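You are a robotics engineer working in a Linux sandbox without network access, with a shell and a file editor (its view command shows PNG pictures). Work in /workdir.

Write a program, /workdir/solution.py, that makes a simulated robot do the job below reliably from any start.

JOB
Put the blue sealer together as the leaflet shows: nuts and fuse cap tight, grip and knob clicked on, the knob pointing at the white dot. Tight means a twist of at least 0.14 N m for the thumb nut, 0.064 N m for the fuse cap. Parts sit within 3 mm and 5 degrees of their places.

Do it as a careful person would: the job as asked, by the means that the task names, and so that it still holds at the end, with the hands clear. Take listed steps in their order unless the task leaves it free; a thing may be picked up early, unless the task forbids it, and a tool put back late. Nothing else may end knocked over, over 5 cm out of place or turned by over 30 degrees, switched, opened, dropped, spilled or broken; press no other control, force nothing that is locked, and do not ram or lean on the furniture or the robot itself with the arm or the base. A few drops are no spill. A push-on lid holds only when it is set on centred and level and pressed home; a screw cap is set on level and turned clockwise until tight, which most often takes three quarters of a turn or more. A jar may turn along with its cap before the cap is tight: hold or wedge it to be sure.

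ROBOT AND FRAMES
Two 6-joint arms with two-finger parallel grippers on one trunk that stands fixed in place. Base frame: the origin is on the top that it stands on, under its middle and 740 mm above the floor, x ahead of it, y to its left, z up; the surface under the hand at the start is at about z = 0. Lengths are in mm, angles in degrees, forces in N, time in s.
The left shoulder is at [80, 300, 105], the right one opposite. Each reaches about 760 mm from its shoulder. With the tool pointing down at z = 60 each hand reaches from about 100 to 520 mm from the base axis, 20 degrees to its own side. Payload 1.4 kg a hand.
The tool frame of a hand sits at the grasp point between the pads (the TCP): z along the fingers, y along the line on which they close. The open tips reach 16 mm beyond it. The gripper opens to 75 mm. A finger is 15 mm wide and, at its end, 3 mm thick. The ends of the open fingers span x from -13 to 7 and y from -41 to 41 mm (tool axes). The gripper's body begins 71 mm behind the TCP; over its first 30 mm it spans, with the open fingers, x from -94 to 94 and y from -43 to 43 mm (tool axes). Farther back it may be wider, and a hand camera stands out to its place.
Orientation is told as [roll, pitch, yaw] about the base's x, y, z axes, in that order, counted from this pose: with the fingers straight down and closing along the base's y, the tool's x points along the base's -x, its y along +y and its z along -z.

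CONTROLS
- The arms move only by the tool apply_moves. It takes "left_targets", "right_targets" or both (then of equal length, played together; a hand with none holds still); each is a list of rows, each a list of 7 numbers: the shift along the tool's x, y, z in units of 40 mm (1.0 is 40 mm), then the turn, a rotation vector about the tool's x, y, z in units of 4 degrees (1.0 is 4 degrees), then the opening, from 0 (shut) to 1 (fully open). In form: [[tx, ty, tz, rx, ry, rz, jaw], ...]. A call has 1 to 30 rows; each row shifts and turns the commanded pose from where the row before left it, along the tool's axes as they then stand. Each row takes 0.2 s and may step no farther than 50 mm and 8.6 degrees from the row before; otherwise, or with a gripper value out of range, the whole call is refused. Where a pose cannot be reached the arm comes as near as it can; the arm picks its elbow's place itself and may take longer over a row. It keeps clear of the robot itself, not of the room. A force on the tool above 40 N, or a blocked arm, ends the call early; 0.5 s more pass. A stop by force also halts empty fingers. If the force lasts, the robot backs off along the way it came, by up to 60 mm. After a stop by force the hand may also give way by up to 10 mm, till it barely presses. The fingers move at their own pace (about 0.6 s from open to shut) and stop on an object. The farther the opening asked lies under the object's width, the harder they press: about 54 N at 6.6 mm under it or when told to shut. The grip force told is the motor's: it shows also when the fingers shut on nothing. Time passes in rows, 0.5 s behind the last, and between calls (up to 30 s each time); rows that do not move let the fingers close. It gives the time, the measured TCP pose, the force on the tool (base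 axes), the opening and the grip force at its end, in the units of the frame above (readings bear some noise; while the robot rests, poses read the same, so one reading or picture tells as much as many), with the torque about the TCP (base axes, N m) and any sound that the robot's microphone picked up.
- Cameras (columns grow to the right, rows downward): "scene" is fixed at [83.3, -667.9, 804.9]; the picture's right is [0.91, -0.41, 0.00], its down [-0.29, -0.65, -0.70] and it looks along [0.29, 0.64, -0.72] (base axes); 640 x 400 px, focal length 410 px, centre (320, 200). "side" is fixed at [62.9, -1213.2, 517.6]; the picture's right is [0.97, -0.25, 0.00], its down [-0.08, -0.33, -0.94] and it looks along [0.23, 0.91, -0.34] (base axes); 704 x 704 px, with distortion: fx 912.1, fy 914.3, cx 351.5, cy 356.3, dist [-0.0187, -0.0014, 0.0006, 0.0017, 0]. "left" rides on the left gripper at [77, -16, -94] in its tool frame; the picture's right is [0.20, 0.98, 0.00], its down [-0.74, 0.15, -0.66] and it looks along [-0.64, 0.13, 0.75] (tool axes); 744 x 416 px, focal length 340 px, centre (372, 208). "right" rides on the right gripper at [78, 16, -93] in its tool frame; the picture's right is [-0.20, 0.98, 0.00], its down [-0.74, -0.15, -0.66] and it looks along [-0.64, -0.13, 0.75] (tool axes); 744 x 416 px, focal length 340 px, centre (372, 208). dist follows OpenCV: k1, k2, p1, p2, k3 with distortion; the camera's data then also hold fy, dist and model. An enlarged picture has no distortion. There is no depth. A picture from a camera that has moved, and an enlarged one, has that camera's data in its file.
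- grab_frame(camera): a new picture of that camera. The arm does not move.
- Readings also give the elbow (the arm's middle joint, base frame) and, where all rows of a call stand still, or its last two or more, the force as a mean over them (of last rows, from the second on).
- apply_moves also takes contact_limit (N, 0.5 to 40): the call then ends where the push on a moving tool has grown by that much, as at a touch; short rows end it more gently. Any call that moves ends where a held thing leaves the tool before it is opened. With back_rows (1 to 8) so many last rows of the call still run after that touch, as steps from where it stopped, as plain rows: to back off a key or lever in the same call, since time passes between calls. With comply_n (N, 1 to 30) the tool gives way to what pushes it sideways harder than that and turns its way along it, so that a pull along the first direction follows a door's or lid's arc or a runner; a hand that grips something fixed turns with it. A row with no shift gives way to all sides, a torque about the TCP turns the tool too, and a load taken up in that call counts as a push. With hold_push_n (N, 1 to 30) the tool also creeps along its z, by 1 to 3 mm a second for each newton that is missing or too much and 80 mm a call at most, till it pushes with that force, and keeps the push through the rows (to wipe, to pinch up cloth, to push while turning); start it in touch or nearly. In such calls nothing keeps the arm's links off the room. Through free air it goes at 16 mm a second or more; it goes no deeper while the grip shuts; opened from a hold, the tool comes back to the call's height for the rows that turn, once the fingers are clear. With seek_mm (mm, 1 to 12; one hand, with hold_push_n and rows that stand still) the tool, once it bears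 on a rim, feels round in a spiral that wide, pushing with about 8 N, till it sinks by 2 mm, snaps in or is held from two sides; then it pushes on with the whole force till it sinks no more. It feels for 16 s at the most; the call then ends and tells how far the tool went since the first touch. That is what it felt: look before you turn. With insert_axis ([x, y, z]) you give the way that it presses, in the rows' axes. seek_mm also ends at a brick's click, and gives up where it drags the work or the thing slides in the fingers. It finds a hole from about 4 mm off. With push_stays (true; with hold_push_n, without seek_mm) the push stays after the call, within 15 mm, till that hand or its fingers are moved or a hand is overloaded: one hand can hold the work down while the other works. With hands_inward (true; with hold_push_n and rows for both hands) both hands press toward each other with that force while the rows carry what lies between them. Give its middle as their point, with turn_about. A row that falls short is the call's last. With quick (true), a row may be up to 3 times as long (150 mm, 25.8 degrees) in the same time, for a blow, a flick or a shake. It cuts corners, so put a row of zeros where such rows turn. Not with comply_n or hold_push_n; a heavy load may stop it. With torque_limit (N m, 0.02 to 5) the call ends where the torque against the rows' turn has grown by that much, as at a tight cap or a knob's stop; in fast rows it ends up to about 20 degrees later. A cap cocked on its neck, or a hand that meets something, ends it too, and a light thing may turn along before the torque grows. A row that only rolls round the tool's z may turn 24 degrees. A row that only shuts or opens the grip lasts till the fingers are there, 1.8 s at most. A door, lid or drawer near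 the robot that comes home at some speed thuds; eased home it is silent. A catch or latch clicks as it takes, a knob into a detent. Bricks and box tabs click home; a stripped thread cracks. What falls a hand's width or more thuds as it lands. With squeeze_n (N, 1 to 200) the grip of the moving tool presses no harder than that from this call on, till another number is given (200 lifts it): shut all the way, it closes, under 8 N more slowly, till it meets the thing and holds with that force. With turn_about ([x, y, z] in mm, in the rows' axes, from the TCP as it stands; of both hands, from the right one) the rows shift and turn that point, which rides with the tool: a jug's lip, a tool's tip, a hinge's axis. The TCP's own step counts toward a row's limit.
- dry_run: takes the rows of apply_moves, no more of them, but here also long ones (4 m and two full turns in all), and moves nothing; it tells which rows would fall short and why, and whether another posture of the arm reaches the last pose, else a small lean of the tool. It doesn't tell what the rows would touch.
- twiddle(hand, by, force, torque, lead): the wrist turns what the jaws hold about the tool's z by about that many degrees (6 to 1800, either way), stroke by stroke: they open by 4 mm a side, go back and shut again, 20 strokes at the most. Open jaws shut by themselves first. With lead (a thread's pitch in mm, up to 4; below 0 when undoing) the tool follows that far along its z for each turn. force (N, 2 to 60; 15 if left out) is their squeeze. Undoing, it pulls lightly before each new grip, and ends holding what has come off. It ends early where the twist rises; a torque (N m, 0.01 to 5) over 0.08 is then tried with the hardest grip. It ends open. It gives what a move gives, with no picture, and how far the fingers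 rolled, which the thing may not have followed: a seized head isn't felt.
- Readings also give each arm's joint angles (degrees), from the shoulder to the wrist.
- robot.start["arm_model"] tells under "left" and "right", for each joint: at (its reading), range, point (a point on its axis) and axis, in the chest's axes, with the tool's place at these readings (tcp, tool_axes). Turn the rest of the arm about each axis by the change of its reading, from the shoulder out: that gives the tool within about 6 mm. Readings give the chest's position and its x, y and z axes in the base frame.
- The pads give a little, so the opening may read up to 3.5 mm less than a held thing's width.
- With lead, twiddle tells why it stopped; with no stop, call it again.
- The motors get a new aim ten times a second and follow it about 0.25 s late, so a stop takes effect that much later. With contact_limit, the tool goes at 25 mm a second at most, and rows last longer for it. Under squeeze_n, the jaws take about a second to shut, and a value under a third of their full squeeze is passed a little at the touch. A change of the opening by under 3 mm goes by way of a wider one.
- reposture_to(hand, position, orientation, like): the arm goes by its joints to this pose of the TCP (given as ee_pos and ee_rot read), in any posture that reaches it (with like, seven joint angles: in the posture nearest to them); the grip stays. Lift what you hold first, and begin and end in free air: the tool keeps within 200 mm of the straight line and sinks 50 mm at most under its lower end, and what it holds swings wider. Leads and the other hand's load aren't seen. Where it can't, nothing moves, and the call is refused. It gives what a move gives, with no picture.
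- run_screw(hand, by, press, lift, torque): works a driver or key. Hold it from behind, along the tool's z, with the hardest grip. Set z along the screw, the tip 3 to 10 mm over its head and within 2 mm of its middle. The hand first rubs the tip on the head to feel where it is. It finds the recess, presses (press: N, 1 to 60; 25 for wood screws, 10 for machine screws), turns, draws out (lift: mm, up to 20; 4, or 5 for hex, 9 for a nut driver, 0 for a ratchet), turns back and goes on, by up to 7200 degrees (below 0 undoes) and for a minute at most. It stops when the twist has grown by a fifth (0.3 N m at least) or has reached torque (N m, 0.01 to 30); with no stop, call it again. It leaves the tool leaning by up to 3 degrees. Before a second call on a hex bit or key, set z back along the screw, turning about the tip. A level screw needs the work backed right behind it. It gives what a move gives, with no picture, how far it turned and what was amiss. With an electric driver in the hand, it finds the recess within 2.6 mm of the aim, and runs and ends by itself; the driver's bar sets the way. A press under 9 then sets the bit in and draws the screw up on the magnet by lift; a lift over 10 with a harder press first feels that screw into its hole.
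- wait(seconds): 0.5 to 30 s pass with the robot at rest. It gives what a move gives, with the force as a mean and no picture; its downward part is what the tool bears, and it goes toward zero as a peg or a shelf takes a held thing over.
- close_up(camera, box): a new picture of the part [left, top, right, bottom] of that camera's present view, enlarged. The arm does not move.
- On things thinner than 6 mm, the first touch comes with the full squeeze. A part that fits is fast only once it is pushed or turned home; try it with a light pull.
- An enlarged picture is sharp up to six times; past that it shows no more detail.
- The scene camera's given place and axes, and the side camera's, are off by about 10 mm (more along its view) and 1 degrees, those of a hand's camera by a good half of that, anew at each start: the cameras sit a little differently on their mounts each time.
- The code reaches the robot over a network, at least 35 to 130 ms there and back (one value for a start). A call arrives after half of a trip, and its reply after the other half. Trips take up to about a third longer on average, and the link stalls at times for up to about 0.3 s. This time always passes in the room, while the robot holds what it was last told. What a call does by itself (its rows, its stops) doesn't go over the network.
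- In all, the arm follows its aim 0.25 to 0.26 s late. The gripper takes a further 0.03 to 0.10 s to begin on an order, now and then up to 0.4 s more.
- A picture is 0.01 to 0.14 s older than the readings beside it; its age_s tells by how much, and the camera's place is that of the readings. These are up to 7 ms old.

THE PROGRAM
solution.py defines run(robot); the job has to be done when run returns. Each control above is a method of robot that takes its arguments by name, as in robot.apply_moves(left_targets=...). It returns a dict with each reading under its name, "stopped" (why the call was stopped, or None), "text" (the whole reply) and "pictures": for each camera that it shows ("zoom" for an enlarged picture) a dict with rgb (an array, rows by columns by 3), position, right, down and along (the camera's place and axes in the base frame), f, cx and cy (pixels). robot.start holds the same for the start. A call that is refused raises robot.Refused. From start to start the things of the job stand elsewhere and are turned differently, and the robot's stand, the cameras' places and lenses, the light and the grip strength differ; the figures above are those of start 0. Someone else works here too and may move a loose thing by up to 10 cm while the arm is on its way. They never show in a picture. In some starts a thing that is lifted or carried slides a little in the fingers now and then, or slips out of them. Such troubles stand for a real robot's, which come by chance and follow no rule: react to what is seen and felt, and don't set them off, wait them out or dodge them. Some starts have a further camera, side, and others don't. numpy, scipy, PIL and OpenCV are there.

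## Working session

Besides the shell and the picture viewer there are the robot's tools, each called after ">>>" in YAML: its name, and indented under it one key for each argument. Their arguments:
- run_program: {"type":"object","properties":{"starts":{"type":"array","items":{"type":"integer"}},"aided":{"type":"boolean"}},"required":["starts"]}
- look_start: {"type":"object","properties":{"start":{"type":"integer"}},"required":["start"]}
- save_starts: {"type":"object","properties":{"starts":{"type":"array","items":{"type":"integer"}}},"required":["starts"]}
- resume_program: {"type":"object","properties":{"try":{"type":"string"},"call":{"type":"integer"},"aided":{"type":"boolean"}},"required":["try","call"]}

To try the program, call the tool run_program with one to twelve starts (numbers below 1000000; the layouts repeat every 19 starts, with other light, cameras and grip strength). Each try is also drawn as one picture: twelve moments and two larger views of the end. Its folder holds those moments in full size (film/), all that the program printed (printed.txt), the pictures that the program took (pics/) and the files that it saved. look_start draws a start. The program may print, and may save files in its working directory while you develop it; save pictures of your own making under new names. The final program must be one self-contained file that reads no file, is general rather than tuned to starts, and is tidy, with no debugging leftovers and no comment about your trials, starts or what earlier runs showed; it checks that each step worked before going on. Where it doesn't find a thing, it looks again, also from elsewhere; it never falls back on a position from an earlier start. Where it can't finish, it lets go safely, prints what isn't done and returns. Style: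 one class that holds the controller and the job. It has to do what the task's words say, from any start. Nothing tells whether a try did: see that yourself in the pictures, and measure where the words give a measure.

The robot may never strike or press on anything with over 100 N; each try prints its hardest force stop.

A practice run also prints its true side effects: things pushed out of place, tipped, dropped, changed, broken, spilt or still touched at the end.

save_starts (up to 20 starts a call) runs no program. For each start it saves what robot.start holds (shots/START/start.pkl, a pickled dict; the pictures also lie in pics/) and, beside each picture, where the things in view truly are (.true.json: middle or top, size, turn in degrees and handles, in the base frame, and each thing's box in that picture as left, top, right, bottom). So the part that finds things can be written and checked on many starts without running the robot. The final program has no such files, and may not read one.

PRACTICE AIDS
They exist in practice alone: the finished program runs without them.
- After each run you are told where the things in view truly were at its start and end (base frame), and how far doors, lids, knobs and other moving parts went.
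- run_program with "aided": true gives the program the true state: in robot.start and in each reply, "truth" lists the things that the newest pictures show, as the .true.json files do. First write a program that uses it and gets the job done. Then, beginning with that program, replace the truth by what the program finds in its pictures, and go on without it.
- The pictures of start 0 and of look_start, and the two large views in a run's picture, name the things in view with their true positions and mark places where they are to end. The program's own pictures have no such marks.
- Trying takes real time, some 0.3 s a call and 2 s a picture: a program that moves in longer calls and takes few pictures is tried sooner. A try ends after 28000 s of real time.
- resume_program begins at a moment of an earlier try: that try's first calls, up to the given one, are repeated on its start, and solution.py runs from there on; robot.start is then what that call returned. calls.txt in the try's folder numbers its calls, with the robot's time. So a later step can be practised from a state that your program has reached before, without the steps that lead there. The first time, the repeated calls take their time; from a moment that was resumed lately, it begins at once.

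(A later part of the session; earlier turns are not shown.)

```bash
cd /workdir; cat src/c_models.py
```

```text
# ---------------------------------------------------------------- models

def hand_bodies(opening):
    """The fingers and the gripper's body in the tool's frame."""
    tip = [(3.8, 0, 16.3), (-4.7, 0, 16.3), (5.55, 2.75, 15), (-4.7, 2.75, 15)]
    knee = [(8.4, 0.1, -11.9), (5.9, 7.35, -11.9), (-27.3, 0.1, -11.9), (-27.3, 6.35, -11.9)]
    root = [(6.95, 3.25, -50.9), (6.95, 22.6, -50.9), (-62.7, 3.25, -50.9), (-62.7, 12, -50.9)]
    slide = [(x, y, z) for x, wide in ((9, 24), (-95, 12)) for y in (1.5, wide) for z in (-53, -72)]
    bodies = [box((-95, 24), (-46, 46), (-90, -67))]
    for side in (1, -1):
        for corners, tint in ((tip + knee, "black"), (knee + root, "black"), (slide, None)):
            bodies.append(solid(np.add(corners, (0, opening / 2, 0)) * (1, side, 1), tint))
    return bodies


def base_bodies():
    """The sealer's base. Origin: on its top, midway between the terminals; x to the hinge, y to the back."""
    bodies = [box((-125, 165), (-40, 39.9), (-47.5, 0), "blue", 4.3), box((-85, 85.9), (-88, -30), (-47.5, 0), "blue", 4.3),
              box((-73, 73), (-9.6, 9.6), (0, 4)), rod((-58, -62, 0), 7.95, 0, 16, "unblue", 0.3),
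              disc((-58, -62, 16), 3.75), rod((55, -62, 0), 2.95, 0, 11.5, "any", 1),
              disc((55, -82, 0), 2.5, "white"), disc((5, -72, 0.3), 4, "red")]
    for side in (-1, 1):
        cheek = [(145 + 12 * np.cos(a), y * side, 27.7 + 12 * np.sin(a)) for a in np.linspace(0, np.pi, 19) for y in (15, 23)]
        bodies += [rod((92 * side, 0, 0), 7.9, 0, 8, "white", 0.4), rod((92 * side, 0, 0), 2.4, 8, 24.4, "brass", 0.7),
                   rod((0, 25.5 * side, 0), 2.4, 0, 18.6, "any", 0.7),
                   rod((52 * side, 25.5, 0), 2.4, 0, 6.2, "any", 1), rod((52 * side, -25.5, 0), 2.4, 0, 6.2, "any", 1),
                   box((145 + 12 * side, 145 + 15.5 * side), (-15, 15), (0, 27)),
                   solid(cheek + [(x, y * side, 0) for x in (133, 157) for y in (15, 23)], "any", creases=True),
                   disc((145, 15 * side, 27.7), 3.5, axis=Y), disc((145, 23 * side, 27.7), 3.5, axis=Y)]
    return bodies


BASE, BASE_HEIGHT = base_bodies(), 50
BASE_TOP = grid([-125, -60, 20, 90, 160], [-85, -40, 0, 40], [0])
LINK_BODIES = {1: [box((-38, 38), (-38, 38), (-20, 300))], 2: [box((-35, 280), (-38, 38), (-35, 98))],
               3: [box((-35, 105), (-38, 38), (-110, 0))], 6: [box((-98, 0), (-50, 50), (-205, -67)), box((0, 104), (-42, 42), (-135, -78))]}
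STAND = [box((-55, 55), (-55, 55), (0, 900))] + [box((15, 108), (y - 48, y + 48), (0, 145)) for y in (-300, 300)]

LEAFLET = [box((0, 1), (-210, 210), (6, 307), "white"), box((2, 160), (-150, 150), (0, 305))]
LEANING = turn(Y, 30)
NEXT_PLACE = [box((0, 200), (-500, 0), (0, 320))]
BOARD = [box((-100, 100), (-55, 55), (0, 8), "brass", 0.7), rod((-60, -30, 0), 8.7, 8, 20, "any", 0.4, creases=True),
         box((39.5, 60), (-23, 8), (8, 20), "any", creases=True), box((46, 54), (-45.5, -34), (8, 13.4), "any")] + [
    box((x - 4.8, x + 4.8), (20.5, 50), (8, 19.1), "any", creases=True) for x in (-55.3, 55.3)]
UP, TIP = np.array([0, 0, 1.0]), 16.3
PINCH = shift(z=TIP - 4)
UPSIDE_DOWN, ON_SIDE, TOPPLED = turn(X, 180), turn(X, 90), turn(Y, 90)


def along(z, *xs):
    return [(x, 0, z) for x in sorted({*xs, *np.negative(xs)})]


def extent(bodies, pose=SAME):
    """The lowest and the highest corner of the box round a model."""
    corners = np.vstack([apply(pose, body.corners) + way * body.soft for body in bodies for way in (-1, 1)])
    return corners.min(0), corners.max(0)


def grasps_of(bodies, period, long, width, depth, pinches, lying=SAME):
    """The tool's poses for pinching a part across a `width` at one of the `pinches`, from above as it is `lying`, with
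    the fingertips `depth` beyond. Also: those poses once the pads have squared the part up, and how awkward they are."""
    low, high = extent(bodies, lying)
    yaws = [0] if period < 360 and lying is SAME else [0, 180] if long or lying is TOPPLED else np.arange(0, 360, 15 if period else 360)
    at, yaw, skew, tilt, lean = grid(range(len(pinches)), yaws, spaced(15 * long, 15), np.arange(-50, 60 - 20 * long, 10), spaced(20, 10)).T
    points = apply(lying, pinches)[at.astype(int)]
    tips, sideways = points[:, Z] - low[Z] - depth * np.cos(np.radians(tilt)), abs(np.sin(np.radians(lean)))
    lowest = (points[:, Z] - low[Z] - depth).clip(1.2, 3.3)
    rise = (np.maximum(lowest, 1.2 + (width / 2 + 5.5) * sideways) + 4.7 * abs(np.sin(np.radians(tilt))) - tips).clip(0)
    keep = tips + rise + width / 2 * sideways < (high - low)[Z] - 1
    at = inverse(lying) @ shift(*(points + np.outer(rise, UP)).T)
    poses, squared = (at @ turn(Z, yaw + k * skew) @ turn(Y, tilt) @ turn(X, k * lean) @ DOWN @ shift(z=depth - TIP) for k in (1, 0))
    rough = (lean != 0) | (skew != 0) | (lying is not SAME)
    return [x[keep] for x in (poses, squared, np.full(len(keep), width), rough, abs(points[:, X]) * long / 60 + abs(lean) / 8 + abs(skew) / 10)]


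def kind_of(name, bodies, period, holds, entry, drop=0.0, rests=None, way=UP, play=2.2, squeeze=200, twist=0.0, clicks=False):
    """A kind of part. It stands on its origin and looks the same after a turn by `period`. It is taken by one of
    its `holds` (see grasps_of), the first of which serves to fit it, and may lie as they or its `rests` say.
    It comes to its place against `way`, can first touch `entry` short of it, is let go `drop` short of it
    and is taken to be there when it is seen less than `play` short of it."""
    low, high = extent(bodies)
    radius, long = (high - low)[1:].max() / 2, bool(high[X] - low[X] > 50)
    inset = np.eye(3)[X if long else Z] * ((high - low) / 2 - radius).clip(0)
    grasps, squared, widths, rough, awkward = map(np.concatenate, zip(*(grasps_of(bodies, period, long, *hold) for hold in holds)))
    rests = [shift(z=-extent(bodies, rest)[0][Z]) @ rest for rest in rests or [SAME] + [hold[3] for hold in holds[1:]]]
    return SimpleNamespace(
        name=name, bodies=bodies, period=period, width=holds[0][0], entry=entry, drop=drop, rests=rests, way=way, play=play,
        squeeze=squeeze, twist=twist, clicks=clicks, long=long, low=low, high=high, middle=(low + high) / 2,
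        ends=grid([low[X], high[X]] if long else [0], [0], [0]), turns=turn(Z, np.arange(0, 360, max(period, 15))),
        balls=beads((low + high) / 2 - inset, (low + high) / 2 + inset, radius, int((high - low)[X if long else Z] / radius)),
        grasps=grasps, squared=squared, widths=widths, rough=rough, awkward=awkward)


def round_holds(width, z, depth):
    return [(width, depth, [(0, 0, z)], lying) for lying in (SAME, UPSIDE_DOWN, TOPPLED)]


def lever_bodies():
    lug = [(132 + 11 * np.cos(a), y, 11 - 11 * np.sin(a)) for a in np.linspace(0, np.pi, 19) for y in (-14, 14)]
    return [box((-143, 140.5), (-14, 14), (21, 36), "blue", 3), box((-78, 52), (-6, 6), (3.5, 21), "any", weight=0.5),
            box((-78, 52), (-6, 6), (0, 3.5), "red"), solid([*lug, *grid((121, 143), (-14, 14), [22])], "any", creases=True),
            rod((-121.5, 0, 0), 3.8, 36, 46, "unblue", 1, weight=4), *(disc((132, y, 11), 3.5, axis=Y, weight=3) for y in (-14, 14))]


STATIONS = (0, 15, 30, 45, 57)
BAR = kind_of("insulating bar", [box((-70, 70), (-7, 7), (0, 14), "red", 0.7)], 180, [(14, 4, along(10, *STATIONS))], 4)
ELEMENT = kind_of(
    "heating element", [box((-84, 84), (-2, 2), (6.6, 7.3), "any", weight=0.3)] + [
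        body for x in (-92, 92) for body in (rod((x, 0, 0), 7.9, 0, 8, "red", 0.4), disc((x, 0, 8), 3.2), disc((x, 0, 0), 3.2))], 180,
    [(4, 5, along(7, 0, 18, 36)), (15.8, 3, along(4, 92), UPSIDE_DOWN), (8, 4, along(4, 92), ON_SIDE)], 16.4, drop=7, play=4)
NUT = kind_of(
    "thumb nut", [lathe((0, 0, 0), [(10.4, 8.3), (11, 8.9), (11, 16.4), (10, 18)], "brass"), rod((0, 0, 0), 6.1, 0, 8.3, "brass"),
                  disc((0, 0, 18), 2.8), disc((0, 0, 18), 10, weight=0.5), disc((0, 0, 0), 2.8), disc((0, 0, 0), 6)], 0,
    round_holds(21.4, 13, 4), 9.6, drop=4.6, twist=0.14)
COVER = kind_of(
    "strip cover", [box((-68, 68), (-12.3, 12.3), (0, 17), "brass", 0.1, creases=True), box((-68, 68), (-20.5, 20.5), (0, 1), "brass")], 180,
    [(24.6, 5, along(10, *STATIONS)), (41, 5, along(1, *STATIONS), UPSIDE_DOWN), (17, 6, np.add(along(8.5, *STATIONS), (0, 9, 0)), ON_SIDE)],
    18.6, rests=[SAME, UPSIDE_DOWN, turn(X, 117)])
STRIP = kind_of(
    "clamp strip", [box((-65, 65), (-10, 10), (0, 8), "any", 0.3, creases=True)] + [
        disc((x, 0, z), 2.9, weight=3) for x in (-52, 0, 52) for z in (0, 8)], 180,
    [(20, 3, along(6.5, *STATIONS)), (8, 5, along(4, *STATIONS), ON_SIDE)], 17.6, drop=13.6)
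FUSE = kind_of("fuse", [rod((0, 0, 0), 2.95, 0, 32, "any", 0.4, creases=True)], 0,
               [(6, 4, [(0, 0, 24)]), (6, 3, [(0, 0, 6)], TOPPLED)], 16, play=5, squeeze=12)
KNOB = kind_of(
    "timer knob", [lathe((0, 0, 0), [(12.9, 1), (12.8, 16), (12.4, 16.6)], "any", weight=0.3), disc((0, 0, 16.6), 12.6, "white"),
                   rod((0, 0, 0), 14.2, 0, 1, "any", weight=0.3), box((-1.15, 1.15), (-12, -0.1), (16.6, 16.9), "red", weight=3)], 360,
    round_holds(26, 10.5, 4.5), 11.5, drop=2, clicks=True)
CAP = kind_of("fuse cap", [lathe((0, 0, 0), [(10, 0), (10, 18), (9.25, 22)], "black"), disc((0, 0, 22), 9, weight=0.5)], 0,
              round_holds(19.6, 14, 5), 17, drop=2.5, twist=0.064)
LEVER = kind_of("pressure arm", lever_bodies(), 360, [(28, 6, along(29, 0, 20, 40, 60)), (28, 6, along(26, 0, 20, 40, 60), UPSIDE_DOWN)] + [
    (36, 8, along(18, 0, 20, 40), turn(X, roll)) for roll in (90, -90)], 22, rests=[SAME, turn(Y, 2.2) @ UPSIDE_DOWN, ON_SIDE, turn(X, -90)])
PIN = kind_of(
    "hinge pin", [lathe((0, 0, 0), [(8.1, -14), (8.9, -13.2), (8.9, -0.8), (8.1, 0)], "black", axis=X),
                  lathe((0, 0, 0), [(3, 0), (3, 48.2), (2, 50)], "any", axis=X, weight=0.3)], 360,
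    [(17.8, 5, [(-8.5, 0, 0)]), (14, -3.6, [(-7, 0, 0)], turn(Z, 90))], 50, drop=1, rests=[turn(Y, 7)], way=np.array([0, -1.0, 0]))
PIN.turns = turn(X, spaced(45, 15))
GRIP = kind_of("palm grip", [lathe((0, 0, 0), [(19.3, 13), (19.85, 15), (19.85, 20), (18.5, 22.6), (12, 25.2), (3, 26)], "black"),
                             rod((0, 0, 0), 15.5, 0, 13, "black")], 0, round_holds(39.6, 17, 8), 10, drop=2, clicks=True)
PEG = shift(-121.5, 0, 36)

# The leaflet's steps: each part with its place on the base.
STEPS = [(BAR, SAME), (ELEMENT, shift(z=8)), (NUT, shift(92, 0, 16)), (NUT, shift(-92, 0, 16)), (COVER, SAME),
         (STRIP, shift(0, 25.5, 1)), (STRIP, shift(0, -25.5, 1)), (NUT, shift(0, 25.5, 9)), (NUT, shift(0, -25.5, 9)),
         (FUSE, shift(-58, -62)), (KNOB, shift(55, -62)), (CAP, shift(-58, -62, 15.2)), (LEVER, shift(13, 0, 16.9)),
         (PIN, shift(145, -23, 27.7) @ turn(Z, 90)), (GRIP, shift(13, 0, 16.9) @ PEG)]


def pointed(view, pose):
    """The knob's pose, turned so that its pointer lies where a picture shows red."""
    poses = pose @ turn(Z, np.arange(0, 360, 4))
    colours = sample(view.rgb, project(view, apply(poses, grid([0], np.arange(-9, -3), [16.8]))))
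    pose = poses[cv2.GaussianBlur((np.log(colours + 8) @ TINTS["red"]).mean(1), (1, 5), 0).argmax()]
    pointer, score = fit([view], KNOB.bodies[-1:], pose, (1.5, 1.5, 0.1, 0.1, 0.1, 12), 5)
    return pose @ turn(Z, yaw_of(inverse(pose) @ pointer) * (score > 0.4))


def jostled(views, kind, pose, blur, shifts, turns):
    """The best of the poses that come from shifting a part and turning it about its middle, and its score."""
    pivot = shift(*apply(pose, kind.middle)[0])
    motions = nudge(np.c_[np.repeat(shifts, len(turns), 0), np.tile(turns, (len(shifts), 1))])
    return search(views, kind.bodies, pose, step_between(pose, pivot @ motions @ inverse(pivot) @ pose), max(blur, 1))


def centred(kind, pose, middle):
    return shift(*middle - apply(pose, kind.middle)[0]) @ pose


def identify(views, kind, guess):
    """How a part lies that may have come to rest in any way, from a picture from above and one from aside.
    Gives its pose and how well they show it."""
    middle, eye = apply(guess, kind.middle)[0], place_of(views[0].camera)
    pixel, found = views[0].focal / length(eye - middle), []
    for rest in kind.rests:
        yaws = yaw_of(guess) + np.array([0, 180]) if kind.long else np.arange(0, 360, 360 if abs(rest[Z, Z]) > 0.9 else 15)
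        shifts = grid(spaced(14, 2), spaced(14, 2), spaced(20, 20)) @ np.array([(1, 0, 0), (0, 1, 0), unit(eye - middle)])
        coarse = [jostled(views[:1], kind, centred(kind, turn(Z, yaw) @ rest, middle), 1.2 * pixel, shifts, np.outer(spaced(6 * kind.long, 1.5), UP))
                  for yaw in yaws]
        for pose, _ in sorted(coarse, key=lambda result: -result[1])[:2]:
            sight, across = unit(eye - apply(pose, kind.middle)[0]), unit(np.cross(UP, pose[:3, X if kind.long else Z] + 1e-3))
            pose = jostled(views, kind, pose, 1.5 * pixel, np.outer(spaced(40, 2), sight), np.outer(spaced(36 * kind.long, 2), across))[0]
            for size in (2, 1):
                pose = jostled(views, kind, pose, 0.7 * size * pixel, grid(*[spaced(size, size)] * 3), np.zeros((1, 3)))[0]
                pose = fit(views, kind.bodies, pose, (4, 4, 4, 8, 8, 8), max(4, size * pixel))[0]
            pose = pointed(views[0], pose) if kind is KNOB and pose[Z, Z] > 0.9 else pose
            fits = [fit([view], kind.bodies, pose, (1.5, 1.5, 1.5, 1, 1, 1), max(4, pixel))[0] for view in views]
            found.append((fits[0], np.mean([likeness(view, kind.bodies, seen) for view, seen in zip(views, fits)])))
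    pose, score = max(found, key=lambda result: result[1])
    return settled(kind, pose, eye), score


def settled(kind, pose, eye):
    """The pose, moved along the line of sight and laid flat if that is nearly how it would rest on the table."""
    middle, rest = apply(pose, kind.middle)[0], max(kind.rests, key=lambda rest: rest[Z, :3] @ pose[Z, :3])
    if not kind.long and abs(pose[Z, Z]) < 0.7:
        pose, rest = pose @ turn(Z, np.degrees(np.arctan2(-pose[Z, Y], -pose[Z, X]))), kind.rests[-1]
    flat = turn(Z, yaw_of(pose @ inverse(rest))) @ rest
    height = apply(flat, kind.middle)[0, Z]
    if abs(middle[Z] - height) > 8 or length(step_between(flat, pose)[3 + kind.long:]) > (5 if kind.long else 25):
        return pose
    return centred(kind, flat, middle + (eye - middle) * (height - middle[Z]) / (eye - middle)[Z])


def between_pads(in_hand, grasp):
    """How a part can sit between flat pads: as a grasp says, but for a shift along them and a turn about their axis."""
    x, _, z, _, tilt, _ = step_between(PINCH, in_hand @ grasp @ PINCH)
    return PINCH @ shift(x, 0, z) @ turn(Y, tilt) @ inverse(grasp @ PINCH)
```

```bash
cd /workdir; cat src/d_job.py
```

```text
# ---------------------------------------------------------------- the job

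FULL_OPENING = 75.0
ROW_MM, ROW_DEGREES = 42.0, 7.5
SAFE_HEIGHT = 65.0  # above whatever may lie unseen on the table
PARKED = np.array([0, -45, 15, -10, 0, 0.0])
FRICTION = np.array([0.25, 0.52, 0.46, 0.37, 0.35, 0.34])  # how far each joint trails its command
RUN_UP = np.array([0.75, 0.9, 0.9, -0.9, -0.8, 0.8])  # the way from just above a posture into it


class Setback(Exception):
    """A step did not work out and has to be tried anew."""


@dataclass(eq=False)
class Part:
    """A part that is not yet in its place: where it lies, or how it is held, or where it was lost."""
    kind: SimpleNamespace
    pose: np.ndarray = None
    in_hand: np.ndarray = None
    grasp: int = None
    lost_at: np.ndarray = None
    fallen: bool = False
    clicked: bool = False

    def middle(self):
        return self.lost_at if self.pose is None else apply(self.pose, self.kind.middle)[0]

    def lose(self):
        self.lost_at, self.pose, self.in_hand, self.fallen = self.middle(), None, None, True

    def caught_at(self, opening):
        width = self.kind.widths[self.grasp]
        return opening > max(width - 4.5, 1)


class SealerAssembly:
    """Drives both arms through the assembly."""

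    def __init__(self, robot):
        self.robot, self.reply = robot, robot.start
        self.random = np.random.default_rng(1)
        self.aim = {hand: read_tool(self.reply, hand) for hand in SIDES}
        self.jaw = dict.fromkeys(SIDES, FULL_OPENING)
        self.roots, self.offsets = dict(ROOTS), {hand: np.zeros(6) for hand in SIDES}
        self.sag, self.arrivals = {hand: np.zeros(6) for hand in SIDES}, dict.fromkeys(SIDES, 0)
        self.mount = {hand: self.told_mount(hand) for hand in SIDES}
        self.load = dict.fromkeys(SIDES)
        self.base, self.base_lost, self.sealer, self.fixtures = None, False, list(BASE), []
        self.parts = [Part(kind) for kind, _ in STEPS]
        self.first_mount, self.survey_views, self.setbacks = None, [], 0
        self.mistakes, self.refused = [], {hand: [] for hand in SIDES}
        self.limits = np.array([(-200, -390, 90), (570, 390, 800)], float)

    def note(self, *words):
        pass

    # -------- state

    def told_mount(self, hand):
        picture = self.robot.start["pictures"][hand]
        camera = shift(*picture["position"])
        camera[:3, :3] = Rotation.from_matrix(np.transpose([picture[k] for k in ("right", "down", "along")])).as_matrix()
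        return inverse(self.aim[hand]) @ camera

    def joints(self, hand):
        return read_joints(self.reply, hand) + self.offsets[hand]

    def tool(self, hand):
        return tool_at(self.roots[hand], self.joints(hand))

    def opening(self, hand):
        return self.reply[hand + "_grip_width"]

    def call(self, control, **arguments):
        try:
            reply = getattr(self.robot, control)(**arguments)
        except self.robot.Refused as refusal:
            raise Setback(f"{control} was refused: {refusal}") from refusal
        if "left_ee_pos" in reply:
            self.reply = reply
        return reply

    def check_loads(self):
        """Takes note of a load that has clicked home or slipped out of the fingers."""
        for hand, part in self.load.items():
            if part is not None and not part.caught_at(self.opening(hand)):
                part.pose, self.load[hand] = self.tool(hand) @ part.in_hand, None
                part.lose()
                raise Setback(f"the {part.kind.name} slipped out of the {hand} hand")
            if part is not None and part.kind.clicks:
                part.clicked |= "snap" in str(self.reply.get("heard"))

    # -------- what is in the way

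    def things(self, without=()):
        """The bodies and pose of everything that stands in the room."""
        loose = [(part.kind.bodies, part.pose) for part in self.parts if part.pose is not None and part not in without]
        bench = [] if self.base is None else [(self.sealer, self.base), (NEXT_PLACE, shift(470, self.base[1, 3] - 440) @ LEANING)]
        return [(STAND, SAME)] + self.fixtures + loose + bench

    def gaps(self, middles, radii, without=(), floor=True):
        """How far balls stay from the things, the walls and the table; beyond 30 mm, only roughly."""
        gaps = np.minimum(middles - self.limits[0], self.limits[1] - middles)[..., :2 + floor].min(-1) - radii
        radii = np.broadcast_to(radii, gaps.shape)
        for bodies, pose in self.things(without):
            corners = corners_of(bodies)
            near = length(middles - apply(pose, corners.mean(0))) - radii < length(corners - corners.mean(0)).max() + 30
            points, gap, radius = apply(inverse(pose), middles[near]), gaps[near], radii[near]
            for body in bodies:
                beyond = abs(points - body.middle) - body.half
                gap = np.minimum(gap, length(beyond.clip(0)) + beyond.max(1).clip(None, 0) - radius)
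            gaps[near] = gap
        return gaps

    def clearance(self, hand, joints, opening, load=(), without=(), other=None):
        """How far the arm, in each of the given postures, stays from everything."""
        joints, rival = np.atleast_2d(joints), OTHER[hand]
        middles, radii = arm_balls(hand, self.roots[hand], joints, opening, load)
        upper_arm, wrist = len(LINK_BALLS[1]), sum(map(len, LINK_BALLS.values()))
        gaps = self.gaps(middles[:, upper_arm:], radii[upper_arm:], without).min(1)
        for i in range(upper_arm + 4):
            gaps = np.minimum(gaps, (length(middles[:, wrist:] - middles[:, i:i + 1]) - radii[wrist:] - radii[i]).min(1) - 8 * (i < upper_arm))
        others = arm_balls(rival, self.roots[rival], self.joints(rival) if other is None else other, self.opening(rival),
                           () if self.load[rival] in without else self.load_balls(rival))
        return np.minimum(gaps, apart(middles, radii, *others))

    def height(self, hand, joints, load=()):
        """How far above the table a hand and its load stay."""
        middles, radii = arm_balls(hand, self.roots[hand], joints, self.jaw[hand], load)
        return (middles[..., Z] - radii).min(-1)

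    def leeway(self, hand, joints):
        """How many degrees a posture keeps from the ends of the joints' travel."""
        read = joints - self.offsets[hand]
        return np.minimum(np.minimum(read - LOWEST, HIGHEST - read).min(-1), joints[..., 2] - LOWEST[2])

    def load_balls(self, hand):
        part = self.load[hand]
        return () if part is None else np.c_[apply(part.in_hand, part.kind.balls[:, :3]), part.kind.balls[:, 3]]

    # -------- moving

    def play(self, hand, poses, **options):
        """Commands the tool through poses (as the robot reads them), in rows as long as may be."""
        path, stretch = [self.aim[hand]], 3 if options.get("quick") else 1
        for pose in poses:
            step = step_between(path[-1], pose)
            count = int(max(length(step[:3]) / (ROW_MM + 6), length(step[3:]) / (ROW_DEGREES + 0.8)) / stretch) + 1
            path += list(path[-1] @ nudge(np.outer(np.arange(1, count + 1) / count, step)))
        for first in range(0, len(path) - 1, 30):
            some = np.array(path[first:first + 31])
            rows = np.c_[step_between(some[:-1], some[1:]) / [40, 40, 40, 4, 4, 4], np.full(len(some) - 1, self.jaw[hand] / FULL_OPENING)]
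            reply = self.call("apply_moves", **{hand + "_targets": rows.tolist()}, **options)
            short = any("out of reach" in key for key in reply)
            self.aim[hand] = read_tool(reply, hand) if reply["stopped"] or short else some[-1]
            self.check_loads()
            if short and length(step_between(self.aim[hand], path[-1])) > 15:
                self.refused[hand] += [self.joints(hand), joints_for(ROOTS[hand], path[-1]) + self.offsets[hand]]
                return "out of reach"
            if reply["stopped"] and "left the tool" in reply["stopped"] and self.load[hand] is None:
                return self.play(hand, path[-1:], **options)
            if reply["stopped"]:
                return reply["stopped"]
        return None

    def route(self, hand, goal):
        """Postures that lead to the goal, on a low arch or by way of another, as clear of things as its ends allow."""
        start, load, root = self.joints(hand), self.load_balls(hand), self.roots[hand]
        opening = max(self.opening(hand), self.jaw[hand])
        ends = self.clearance(hand, np.array([start, goal]), opening, load)
        margin = np.minimum(ends[0] - 2 + np.arange(33), ends[1] - 2 + np.arange(33)[::-1])
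        leeway = np.linspace(*self.leeway(hand, np.array([start, goal])), 33).clip(None, 3) - 0.5
        arch = shift(z=np.outer([0, 15, 30, 50, 75, 110], np.interp(np.arange(33), [0, 6, 26, 32], [0, 1, 1, 0])))
        arches = joints_for(root, arch @ tool_at(root, np.linspace(start, goal, 33)))
        wildness = np.linspace(0, 1, 300)[:, None] ** 0.75
        vias = (start + goal) / 2 + wildness * (self.random.normal(size=(300, 6)) * [30, 45, 45, 40, 30, 30] - [0, 25, 5, -10, 0, 0])
        vias = vias.clip(LOWEST + 8, HIGHEST - 8)
        floor = np.linspace(*self.height(hand, np.array([start, goal]), load), 33).clip(None, SAFE_HEIGHT) - 3

        def paths(needed):
            yield from arches[(abs(np.diff(arches, axis=1)).max((1, 2)) < 20) & (self.random.random(6) > self.setbacks / 10)]
            for via in vias[self.clearance(hand, vias, opening, load) >= needed[16]]:
                yield np.vstack([np.linspace(start, via, 17)[:-1], np.linspace(via, goal, 17)])

        for needed in (np.minimum(margin, 15), np.minimum(margin, 6)):
            for path in paths(needed):
                if (self.leeway(hand, path) >= leeway).all() and (self.height(hand, path, load) >= floor).all() and all(
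                        (self.clearance(hand, path[some], opening, load) >= needed[some]).all() for some in (np.s_[4::4], np.s_[1:])):
                    return path
        raise Setback("there is no free way")

    def go(self, hand, goal):
        """Moves through free air to a posture."""
        path = self.route(hand, goal)
        fine = np.vstack([np.linspace(a, b, 6)[1:] for a, b in zip(path, path[1:])])
        poses = tool_at(ROOTS[hand], fine - self.offsets[hand])
        steps = step_between(poses[:-1], poses[1:])
        effort = np.cumsum(np.maximum(length(steps[:, :3]) / ROW_MM, length(steps[:, 3:]) / ROW_DEGREES))
        marks = np.searchsorted(effort, np.linspace(0, effort[-1], int(effort[-1]) + 2)[1:-1])
        stopped = self.play(hand, [*poses[marks + 1], poses[-1]])
        self.sag[hand], self.arrivals[hand] = np.zeros(6), 0
        if stopped:
            raise Setback(f"the {hand} arm was stopped: {stopped}")

    def posture(self, hand, tool):
        """The posture for a pose of the tool, which is leaned outward if it has to be to get there."""
        x, y, _ = place_of(inverse(self.roots[hand]) @ tool)
        radial = shift(*place_of(tool)) @ turn(Z, np.degrees(np.arctan2(y, x)))
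        joints = joints_for(self.roots[hand], radial @ turn(Y, -np.arange(0, 40, 0.5)) @ inverse(radial) @ tool)
        within = self.leeway(hand, joints) > 1.5
        if not within.any():
            raise Setback("a pose is out of reach")
        return joints[within.argmax()]

    def lead(self, hand, postures, **options):
        """Leads the arm through postures, each joint aimed ahead by as much as sag and friction hold it back.
        Tells why it was stopped, if it was."""
        aims, trailing, heading = [], self.joints(hand), np.zeros(6)
        for posture in postures:
            moved = abs(posture - trailing) > 0.08
            heading, trailing = np.where(moved, np.sign(posture - trailing), heading), np.where(moved, posture, trailing)
            aims.append(posture + self.sag[hand] + FRICTION * heading - self.offsets[hand])
        return self.play(hand, tool_at(ROOTS[hand], np.clip(aims, LOWEST, HIGHEST)), **options)

    def steer(self, hand, postures, **options):
        stopped = self.lead(hand, postures, **options)
        if stopped:
            raise Setback(f"the {hand} arm was stopped: {stopped}")

    def glide(self, hand, *tools, pace=4.0):
        """Moves the tool on straight lines through poses, by `pace` mm or degrees a row."""
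        path = [self.tool(hand)]
        for tool in tools:
            step = step_between(path[-1], tool)
            count = int(max(length(step[:3]), length(step[3:])) / pace) + 1
            path += list(path[-1] @ nudge(np.outer(np.arange(1, count + 1) / count, step)))
        self.steer(hand, [self.posture(hand, tool) for tool in path[1:]])

    def arrive(self, hand, tool, within, points=((0, 0, 0),)):
        """Brings the tool to a pose near by, so that some points of it come within a distance of their places.
        The joints stick and have backlash, so they always come up to their angles from the same side."""
        goal = self.posture(hand, tool)
        places = apply(tool_at(self.roots[hand], goal), points)
        for attempt in range(6):
            self.steer(hand, goal - np.outer([1, 1, 2 / 3, 1 / 3, 0], RUN_UP))
            self.arrivals[hand] += 1
            self.sag[hand] += (goal - self.joints(hand)) / min(self.arrivals[hand], 3)
            miss = length((apply(self.tool(hand), points) - places) * [1, 1, 0.5]).max()
            self.note("arrive", attempt, miss, self.sag[hand].copy())
            if miss < within * (1 + attempt / 8):
                break

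    def grip(self, hand, opening, **options):
        self.jaw[hand] = min(opening, FULL_OPENING)
        self.play(hand, [self.aim[hand]], **options)

    # -------- looking

    def blockers(self, hand, tool, opening):
        """What may block the sight of a hand's camera: its own fingers first, then the arms."""
        other = links(self.roots[OTHER[hand]], self.joints(OTHER[hand]))
        own = links(self.roots[hand], joints_for(self.roots[hand], tool))
        return ([(hand_bodies(opening), tool, 1.0), (LINK_BODIES[1], own[1], 0), (hand_bodies(self.opening(OTHER[hand])), other[6], 2.0)]
                + [(bodies, other[link], 0) for link, bodies in LINK_BODIES.items()])

    def look(self, hand, at=None):
        """A new picture from a hand's camera, enlarged round the given points."""
        camera = self.tool(hand) @ self.mount[hand]
        if at is None:
            picture = self.call("grab_frame", camera=hand)["pictures"][hand]
        else:
            whole = make_view(self.robot.start["pictures"][hand], camera)
            pixels = project(whole, at).clip(0, whole.size)
            half = whole.size / 2 * np.clip((np.ptp(pixels, axis=0) / whole.size).max(), 0.25, 1)
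            middle = ((pixels.min(0) + pixels.max(0)) / 2).clip(half, whole.size - half)
            picture = self.call("close_up", camera=hand, box=[round(x) for x in (*middle - half, *middle + half)])["pictures"]["zoom"]
        view = make_view(picture, camera, self.blockers(hand, self.tool(hand), self.opening(hand)))
        view.hand, view.read = hand, read_joints(self.reply, hand)
        return view

    def park(self, hand):
        if abs(self.joints(hand) - PARKED).max() > 8:
            self.go(hand, PARKED)

    def nearest(self, place):
        return min(SIDES, key=lambda hand: abs(length(place - place_of(self.roots[hand])) - 280))

    def vantage(self, hand, points, distance, worth=None, unlike=(), eye=None):
        """A posture from which a hand's camera sees the points well, from above or across the line of sight of
        another `eye`, and how well it sees each. Postures far from those in `unlike` are preferred."""
        across = eye is not None
        count = 5000 if across else 2500
        worth = np.ones(len(points)) if worth is None else worth
        lens = make_view(self.robot.start["pictures"][hand], self.mount[hand], [(hand_bodies(self.jaw[hand]), SAME, 4.0)])
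        pixels = grid(np.arange(4, lens.size[0], 8), np.arange(4, lens.size[1], 8))
        rays = np.c_[(pixels - lens.centre) / lens.focal, np.ones(len(pixels))]
        free = np.pad(in_sight(lens, apply(lens.camera, 400 * rays)).reshape(lens.size // 8), 1)
        aims = points[self.random.choice(len(points), count, p=worth / worth.sum())]
        azimuth = np.degrees(np.arctan2(aims[:, 1] - 300 * SIDES[hand], aims[:, 0] - 60))
        pitch, lean, roll, right, down, far = self.random.uniform(
            (-60, -45 - 20 * across, -112, -0.5, -0.5, distance[0]), (15, 45 + 20 * across, 112, 0.5, -0.1, distance[1]), (count, 6)).T
        tools = turn(Z, azimuth) @ turn(Y, pitch) @ turn(X, lean) @ turn(Z, roll) @ DOWN
        sights = unit(np.c_[right, down, np.ones(count)]) * far[:, None]
        tools = shift(*(aims - apply(tools @ lens.camera, sights[:, None])[:, 0]).T) @ tools
        joints = joints_for(self.roots[hand], tools)
        reached = (self.leeway(hand, joints) > 7) & (tools[:, Z, 3] > SAFE_HEIGHT + 25)
        joints, cameras = joints[reached], tools[reached] @ lens.camera
        local = apply(inverse(cameras), points)
        u, v = np.moveaxis(((local[..., :2] / local[..., 2:].clip(1) * lens.focal + lens.centre) // 8 + 1).clip(0, np.array(free.shape) - 1).astype(int), -1, 0)
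        steep = (cameras[:, None, 2, 3] - points[:, 2]) / length(local)
        angle = (steep - 0.4) / 0.4
        if across:
            angle = length(np.cross(unit(place_of(cameras)[:, None] - points), unit(eye - points))) ** 2 * np.interp(steep, [0.15, 0.35, 0.6, 0.9], [0, 1, 1, 0.5])
        quality = free[u, v] * angle.clip(0, 1) * (np.mean(distance) / length(local)).clip(0, 1) ** (2 - across)
        liking = 1 - abs(joints - self.joints(hand)).max(1) / 900
        if len(unlike):
            liking = np.min([length((joints - other) * [1, 1, 1, 1, 1, 0.5]).clip(0, 70) for other in unlike], 0)
        ranked = np.argsort(-(quality @ worth) * liking)[:700]
        ranked = ranked[self.clearance(hand, joints[ranked], self.jaw[hand], self.load_balls(hand)) > 20][:40 if across else 10]
        if not len(ranked):
            raise Setback("there is no place to look from")
        arms = self.blockers(hand, self.tool(hand), self.jaw[hand])[2:] + [(*thing, 0) for thing in self.things(self.parts)]
        for i in ranked:
            lens.camera = cameras[i]
            lens.blockers = arms + [(LINK_BODIES[1], links(self.roots[hand], joints[i])[1], 0)]
            quality[i] *= in_sight(lens, points + UP)
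        best = max(ranked, key=lambda i: quality[i] @ worth * liking[i])
        return joints[best], quality[best]

    # -------- calibration

    def calibrate_mount(self, hand):
        """Finds where a hand's camera sits from the way it sees the fingers."""
        fingers = hand_bodies(self.opening(hand))
        tips = [(x, y, z) for x, z in ((0, 28), (0, -25)) for y in (-52, 52)]
        views = [self.look(hand), self.look(hand, apply(self.tool(hand), tips))]
        for view in views:
            view.camera, view.blockers = self.mount[hand], []
        shifts = grid(*[np.arange(-18, 18.1, 1.5)] * 3, [0], [0], [0])
        tool, score = fit(views, fingers, SAME, (6, 6, 6, 0.35, 0.35, 0.35), 10, search(views[:1], fingers, SAME, shifts, 2.5)[0])
        if score < 0.4:
            raise Setback("the fingers were not made out")
        self.mount[hand] = inverse(tool) @ self.mount[hand]

    def locate_base(self, view):
        """The base's pose in a picture, wherever it stands, or None."""
        slack = (40, 40, 40, 6, 6, 6)

        def merit(pose):
            return likeness(view, self.sealer, pose) * (abs(pose[2, 3] - BASE_HEIGHT) < 45 and pose[2, 2] > 0.98)

        if self.base is not None:
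            pose = fit([view], self.sealer, self.base, slack, 8)[0]
            if merit(pose) > 0.5:
                return pose
        blueness = LOGS[cv2.blur(view.rgb, (7, 7))] @ TINTS["blue"]
        blue = cv2.morphologyEx(np.uint8(blueness - np.median(blueness) > 0.5), cv2.MORPH_CLOSE, np.ones((11, 11)))
        thickness = cv2.distanceTransform(blue, cv2.DIST_L2, 3)
        middle = on_level(view, np.array(np.unravel_index(thickness.argmax(), thickness.shape)[::-1]), 35)
        pixel = view.focal / length(middle - place_of(view.camera))
        guesses = shift(*middle[:2], BASE_HEIGHT) @ turn(Z, np.arange(0, 360, 7.5)) @ shift(-15, 30)
        coarse = [search([view], BASE[:2], guess, steps_round(guess, view, spaced(64, 8), spaced(30, 30), along=spaced(104, 8)), 5 * pixel, 60)
                  for guess in guesses]
        found = []
        for guess, _ in sorted(coarse, key=lambda result: -result[1])[:6]:
            for bodies, size in ((BASE[:2], 4), (self.sealer, 3), (self.sealer, 1.5)):
                steps = steps_round(guess, view, spaced(2 * size, size), spaced(6 * size, 3 * size), spaced(size, size), spaced(size, size / 2))
                guess = search([view], bodies, guess, steps, 0.8 * size * pixel)[0]
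            found.append(fit([view], self.sealer, guess, slack, 10)[0])
        pose = max(found, key=merit)
        self.note("base", merit(pose))
        return pose if merit(pose) > 0.45 else None

    def calibrate_arms(self, poses, sightings, views):
        """Finds the errors of the arms, and the poses of things on the table, that explain the sightings best.
        A sighting is a view, the number of a thing, some points of it and the pose in which the camera saw it."""
        spread = np.r_[1, 1, 1, 3, 2, 3, 0.5, 0.3, 0.5, 0.35, 0.35, 0.35, 15, 6, 4, 0.7, 0.7, 0.01]
        hands, reads, things, marks, seen = map(np.array, zip(*[
            (view.hand, view.read, thing, mark, apply(pose, mark)[0]) for view, thing, points, pose in sightings for mark in points]))
        first = {hand: read_joints(self.robot.start, hand) for hand in SIDES}

        def adopt(values):
            for hand, (offsets, mount, root) in zip(SIDES, (values[:36].reshape(2, 18) * spread).reshape(2, 3, 6)):
                self.offsets[hand], self.mount[hand] = offsets, nudge(mount) @ self.first_mount[hand]
                self.roots[hand] = ROOTS[hand] @ nudge(root)
            x, y, yaw = values[36:].reshape(-1, 3).T * 50
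            return shift(*(place_of(poses) + np.c_[x, y, 0 * x]).T) @ turn(Z, yaw) @ shift(*-place_of(poses).T) @ poses

        def misfit(values):
            points, misfits = apply(adopt(values)[things], marks[:, None]), [values]
            for hand in SIDES:
                mine = hands == hand
                tools = tool_at(self.roots[hand], np.vstack([first[hand], reads[mine]]) + self.offsets[hand])
                expected = apply(inverse(tools[1:] @ self.mount[hand]), points[mine])[:, 0]
                misfits += [(place_of(tools[0]) - self.robot.start[hand + "_ee_pos"]) / 4,
                            ((unit(expected) - unit(seen[mine])) * length(seen[mine])[:, None]).ravel()]
            return np.concatenate(misfits)

        solution = least_squares(misfit, np.zeros(36 + 3 * len(poses)), loss="soft_l1", f_scale=2, max_nfev=25)
        poses = adopt(solution.x)
        self.note("misfit", len(sightings), np.sqrt(np.mean(solution.fun[len(solution.x):] ** 2)), np.median(abs(solution.fun[len(solution.x):])))
        for view in views:
            tool = tool_at(self.roots[view.hand], view.read + self.offsets[view.hand])
            view.camera, view.blockers[0] = tool @ self.mount[view.hand], (hand_bodies(FULL_OPENING), tool, 1.5)
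        return poses

    def calibrate(self):
        """Finds the base and looks at it from several postures of each arm."""
        for hand in SIDES:
            self.play(hand, [shift(z=25) @ self.aim[hand]])
            self.park(hand)
            self.calibrate_mount(hand)
        self.first_mount, sightings, views = dict(self.mount), [], self.survey_views
        table = grid(np.arange(250, 500, 40), np.arange(-300, 420, 40), [BASE_HEIGHT])
        unseen = np.ones(len(table))
        for hand in SIDES:
            tried = []
            while sum(view.hand == hand for view, *_ in sightings) < 4:
                if len(tried) > 12:
                    raise Setback("the base was not found")
                if self.base is None:
                    joints, quality = self.vantage(hand, table, (300, 450), unseen)
                    unseen *= 1 - 0.7 * quality
                else:
                    joints, _ = self.vantage(hand, apply(self.base, BASE_TOP), (180, 400), unlike=tried)
                tried.append(joints)
                self.go(hand, joints)
                views.append(self.look(hand))
                pose = self.locate_base(views[-1])
                if pose is not None:
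                    sightings.append((views[-1], 0, marks_of(BASE), inverse(views[-1].camera) @ pose))
                    self.base, = self.calibrate_arms(levelled(pose, BASE_HEIGHT)[None], sightings, views)
            self.park(hand)

    def relocate_base(self):
        """Looks for the base anew, for it may have been moved."""
        hand = self.nearest(place_of(self.base))
        self.park(OTHER[hand])
        self.go(hand, self.vantage(hand, apply(self.base, BASE_TOP), (280, 420))[0])
        pose = self.locate_base(self.look(hand))
        if pose is None:
            raise Setback("the base was not found")
        self.base, self.base_lost = levelled(pose, BASE_HEIGHT), False

    def recalibrate(self, views):
        """Calibrates the arms anew, with all things that have been found as landmarks."""
        parts = [part for part in self.parts if part.pose is not None and part.kind.name not in (PIN.name, FUSE.name)]
        things = [(BASE, self.base), *self.fixtures, *((part.kind.bodies, part.pose) for part in parts)]
        sightings = []
        for number, ((bodies, pose), part) in enumerate(zip(things, [None] * (len(things) - len(parts)) + parts)):
            slack = (10, 10, 10, 2, 2, 2) if part is None else (5, 5, 1, 0.3, 0.3, 2)
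            for view in best_views(self.screened(views, [part], bodies), bodies, pose, 16 if part is None else 5):
                guess = search([view], bodies, pose, steps_round(pose, view, spaced(9, 1.5)), 1.3)[0]
                guess = fit([view], bodies, guess, slack, 5)[0]
                if likeness(view, bodies, guess) > 0.5:
                    sightings.append((view, number, marks_of(bodies), inverse(view.camera) @ guess))
        self.base, *poses = self.calibrate_arms(np.array([pose for _, pose in things]), sightings, views)
        self.fixtures = [(bodies, poses.pop(0)) for bodies, _ in self.fixtures]
        for part in parts:
            part.pose = poses.pop(0)
```

```bash
cd /workdir; cat src/e_find.py
```

```text
    # -------- finding things

    def screened(self, views, without=(), model=None):
        """The views, with all known things but some counted as blocking the sight."""
        things = [(bodies[:2], pose, 2.0) for bodies, pose in self.things(without) if bodies is not BOARD and bodies[0] is not (model or [None])[0]]
        return [SimpleNamespace(**{**vars(view), "blockers": view.blockers + things}) for view in views]

    def find_leaflet(self, views):
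        found = []
        for y in (-100, 0, 100):
            foot = shift(self.base[0, 3] + 110, self.base[1, 3] + y)
            x, y, yaw = grid(spaced(96, 12), spaced(60, 12), spaced(9, 3)).T
            steps = step_between(foot @ LEANING, shift(x, y) @ foot @ turn(Z, yaw) @ LEANING)
            found.append(search(views, LEAFLET[:1], foot @ LEANING, steps, 6))
        pose, score = fit(views, LEAFLET[:1], max(found, key=lambda result: result[1])[0], (9, 9, 3, 0.2, 0.2, 3), 14)
        return pose if score > 0.45 else None

    def find_wall(self, views):
        """How far to the left the table ends at the wall, or None."""
        first = self.base[1, 3] + 200
        flats = flattened(views, ((60, 660), (first, first + 400)), 0, 2)
        lines = -sum(edge_field(logs, TINTS["any"], 1) * share for logs, share in flats).real.mean(1)
        return first + 2 * np.argmax(lines > 0.9 * lines.max()) if lines.max() > 0.25 else None

    def spot(self, views, bodies, rest, period, area):
        """The poses and scores of what looks like a model that rests on the table, the best first."""
        radius = length(corners_of(bodies)[:, :2]).max()
        guesses = [guess for guess, _ in scan(views, bodies, rest, area, period, 6 if radius > 90 else 30)]
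        if period == 360 and radius > 90:
            guesses += [guess @ turn(Z, 180) for guess in guesses]
        yaws = spaced(300 / radius * (radius > 30), 150 / radius)
        x, y, yaw = grid(spaced(7.5, 1.5), spaced(7.5, 1.5), yaws).T
        steps = step_between(rest, shift(x, y) @ turn(Z, yaw) @ rest)

        def mean(sightings):
            scores = sorted(score for score, _, _ in sightings)[-2:]
            return np.mean(scores) * (0.8 + 0.1 * len(scores)) if scores else 0

        def sighting(view, guess):
            guess = pointed(view, guess) if bodies is KNOB.bodies and guess[Z, Z] > 0.9 else guess
            pose = fit([view], bodies, guess, (3, 3, 1, 0.3, 0.3, 4), 3, axes=SAME)[0]
            return likeness(view, bodies, pose), pose, view

        found = [[(*search([view], bodies, guess, steps, 1.1)[::-1], view) for view in best_views(views, bodies, guess, 3)] for guess in guesses]
        found = [[sighting(view, guess) for _, guess, view in sightings] for sightings in sorted(found, key=mean)[-12:] if sightings]
        return [(max(sightings, key=lambda seen: seen[0])[1], mean(sightings)) for sightings in sorted(found, key=mean)[::-1]]

    @property
    def board(self):
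        return next((pose for bodies, pose in self.fixtures if bodies is BOARD), None)

    def work_area(self):
        return np.array([(15, self.limits[1, 0] - 20), (self.base[1, 3] - 480, self.limits[1, 1])])

    def doubts(self, kind, pose):
        """How often a close look has shown no such part at this place."""
        return sum(other is kind and length(apply(pose, kind.middle)[0] - place) < 15 for other, place in self.mistakes)

    def find_parts(self, views, kinds, area, least):
        """Looks through pictures for the parts whose places are not known."""
        for kind in kinds:
            missing = [part for part in self.parts if part.kind is kind and part.pose is None and part.in_hand is None]
            if not missing:
                continue
            seen, fallen = self.screened(views), any(part.fallen for part in missing)
            levels = [(0, area)]
            if self.board is not None and (fallen or kind in (PIN, ELEMENT)):
                levels.append((14 if kind is ELEMENT else 8, np.transpose(extent(BOARD, self.board))[:2]))
            if fallen:
                levels += [(level, np.transpose(extent(BASE, self.base))[:2] + [-margin, margin])
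                           for level, margin in [(BASE_HEIGHT, 15), (BASE_HEIGHT + 14, 15)] + [(BASE_HEIGHT / 2, 70)] * kind.long]
            found = [result for rest in kind.rests[:None if fallen else 1] for level, where in levels
                     for result in self.spot(seen, kind.bodies, shift(z=level) @ rest, kind.period if abs(rest[Z, Z]) > 0.9 else 360, where)]
            found = [(pose, score - 0.15 * self.doubts(kind, pose)) for pose, score in found]
            for pose, score in sorted(found, key=lambda result: -result[1]):
                room = self.gaps(apply(pose, kind.balls[[0, -1] if kind is ELEMENT else slice(None), :3]), 0, floor=False).min()
                self.note(kind.name, place_of(pose), score, room, pose[Z, :3])
                if missing and room > (-3 if fallen else 2) and score > least:
                    missing.pop().pose = pose

    def look_round(self, hand, cells, unseen):
        """Takes a picture of those cells of the table that have been seen least."""
        self.park(OTHER[hand])
        self.go(hand, self.vantage(hand, cells, (260, 400), unseen + 1e-6)[0])
        return self.look(hand)

    def coverage(self, views, cells):
        """For each cell of the table, how much is left to be seen of it (1: all)."""
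        unseen = 1.0 * (self.gaps(cells + 25 * UP, 0, self.parts, floor=False) > 0)
        for view in self.screened(views, self.parts):
            sight = place_of(view.camera) - cells
            seen = np.min([in_sight(view, cells + corner) for corner in grid([-15, 15], [-15, 15], [12])], 0)
            unseen *= 1 - 0.8 * seen * ((unit(sight)[:, 2] - 0.4) / 0.4).clip(0, 1) * (400 / length(sight)).clip(0, 1) ** 2
        return unseen

    def sweep(self, views, area, count):
        """Adds pictures of a part of the table, about `count` with each hand."""
        cells = grid(*(np.arange(low + 20, high - 10, 25) for low, high in area), [0])
        cells[(self.gaps(cells + 25 * UP, 0, self.parts, floor=False) < 0) & (length(cells - place_of(self.base)) < 185), Z] = BASE_HEIGHT
        for hand in sorted(SIDES, key=lambda hand: abs(self.joints(hand) - PARKED).max() < 8):
            mine = cells[:, 1] * SIDES[hand] > -60
            for _ in range(round(2 * count * mine.mean())):
                views.append(self.look_round(hand, cells[mine], self.coverage(views, cells[mine]) ** 2))

    def survey(self):
        """Finds the leaflet, the wall, the board and the parts."""
        views, self.fixtures = self.survey_views, []
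        self.limits[:, 1] = -600, max(self.limits[1, 1], self.base[1, 3] + 300)
        for _ in range(4):
            leaflet, wall = self.find_leaflet(self.screened(views)), self.find_wall(self.screened(views))
            if leaflet is not None and wall is not None:
                break
            self.sweep(views, self.work_area() + [(0, 0), (300, 150)], 1)
        else:
            raise Setback("the leaflet or the wall was not found")
        self.fixtures.append((LEAFLET, leaflet))
        self.limits[1, :2] = leaflet[0, 3] + 200, wall
        self.sweep(views, self.work_area(), 4)
        for least in (0.6, 0.5, 0.4):
            boards = [] if self.board is not None else self.spot(self.screened(views), BOARD, SAME, 360, self.work_area())
            if boards and boards[0][1] > 0.45:
                self.fixtures.append((BOARD, boards[0][0]))
            self.find_parts(views, (LEVER, BAR, ELEMENT, GRIP, NUT, COVER, STRIP, KNOB, CAP, PIN), self.work_area(), least)
            self.recalibrate(views)
            if self.board is not None:
                next(part for part in self.parts if part.kind is FUSE).pose = self.board @ shift(-60, -30, 8)
            if all(part.pose is not None for part in self.parts):
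                break
            self.sweep(views, self.work_area(), 2)
        self.limits[0, Z] = 0

    def refind(self, view, part, reach):
        """The pose of a part that lies within `reach` of where it was, and how well the picture shows it."""
        kind, pose = part.kind, part.pose
        view, = self.screened([view], [part])
        pixel = view.focal / length(place_of(view.camera) - place_of(pose))
        for size in (reach / 6, reach / 18):
            shifts, turns = grid(spaced(6.1 * size, size), spaced(6.1 * size, size), [0]), np.outer(spaced(4.1 * size * kind.long, size), UP)
            pose = jostled([view], kind, pose, 0.6 * size * pixel, shifts, turns)[0]
        pose = pointed(view, pose) if kind is KNOB and pose[Z, Z] > 0.9 else pose
        pose = fit([view], kind.bodies, pose, (3, 3, 1.5, 0.4, 0.4, 4), max(4, 1.2 * pixel), axes=SAME)[0]
        return pose, likeness(view, kind.bodies, pose)

    def examine(self, part, hand):
        """Has a close look at a part from above, to make sure of it and of how it lies."""
        kind = part.kind
        points = apply(part.pose, grid(*np.linspace(kind.low - 6, kind.high + 6, 3).T))
        framed = points + (25 if part.fallen else 12) * unit(points - points.mean(0))
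        self.park(OTHER[hand])
        self.jaw[hand] = FULL_OPENING
        self.go(hand, self.vantage(hand, points, (190, 270))[0])
        views = [self.look(hand, framed)]
        if part.fallen:
            self.go(hand, self.vantage(hand, points, (190, 300), eye=place_of(views[0].camera))[0])
            views.append(self.look(hand, framed))
            self.note("guess", kind.name, part.pose, [v.n for v in views], self.base)
            found = [identify(self.screened(views, [part]), kind, part.pose)]
        else:
            found = [self.refind(views[0], part, 12)]
            if kind is LEVER:
                part.pose = part.pose @ turn(Z, 180)
                found.append(self.refind(views[0], part, 12))
        part.pose, score = max(found, key=lambda result: result[1])
        self.note("examined", kind.name, [result[1] for result in found], [v.n for v in views], part.pose, part.middle(), part.pose[Z, :3])
        if score < 0.35 - 0.05 * self.doubts(kind, part.pose) and (kind is not FUSE or part.fallen or self.setbacks > 1):
            self.mistakes.append((kind, part.middle()))
            part.lose()
        return part.pose is not None

    def locate(self, kind):
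        """The loose parts of a kind. One that is missing is looked for where it was lost and, if need be, everywhere."""
        parts, views = [part for part in self.parts if part.kind is kind], []
        for reach, least in ((130, 0.5), (160, 0.4), (250, 0.4), (900, 0.45), (900, 0.4), (900, 0.3)):
            places = [part.lost_at for part in parts if part.pose is None and part.lost_at is not None]
            if any(part.pose is not None for part in parts) and (reach > 250 or not places):
                break
            area = self.work_area()
            if places:
                area = (places[0][:2, None] + [-reach, reach]).clip(area[:, :1], area[:, 1:])
            self.jaw = dict.fromkeys(SIDES, FULL_OPENING)
            self.sweep(views, area, 1 + reach // 250)
            self.find_parts(views, [kind], area, least)
        if all(part.pose is None for part in parts):
            raise Setback(f"the {kind.name} was not found")
        return [part for part in parts if part.pose is not None]
```

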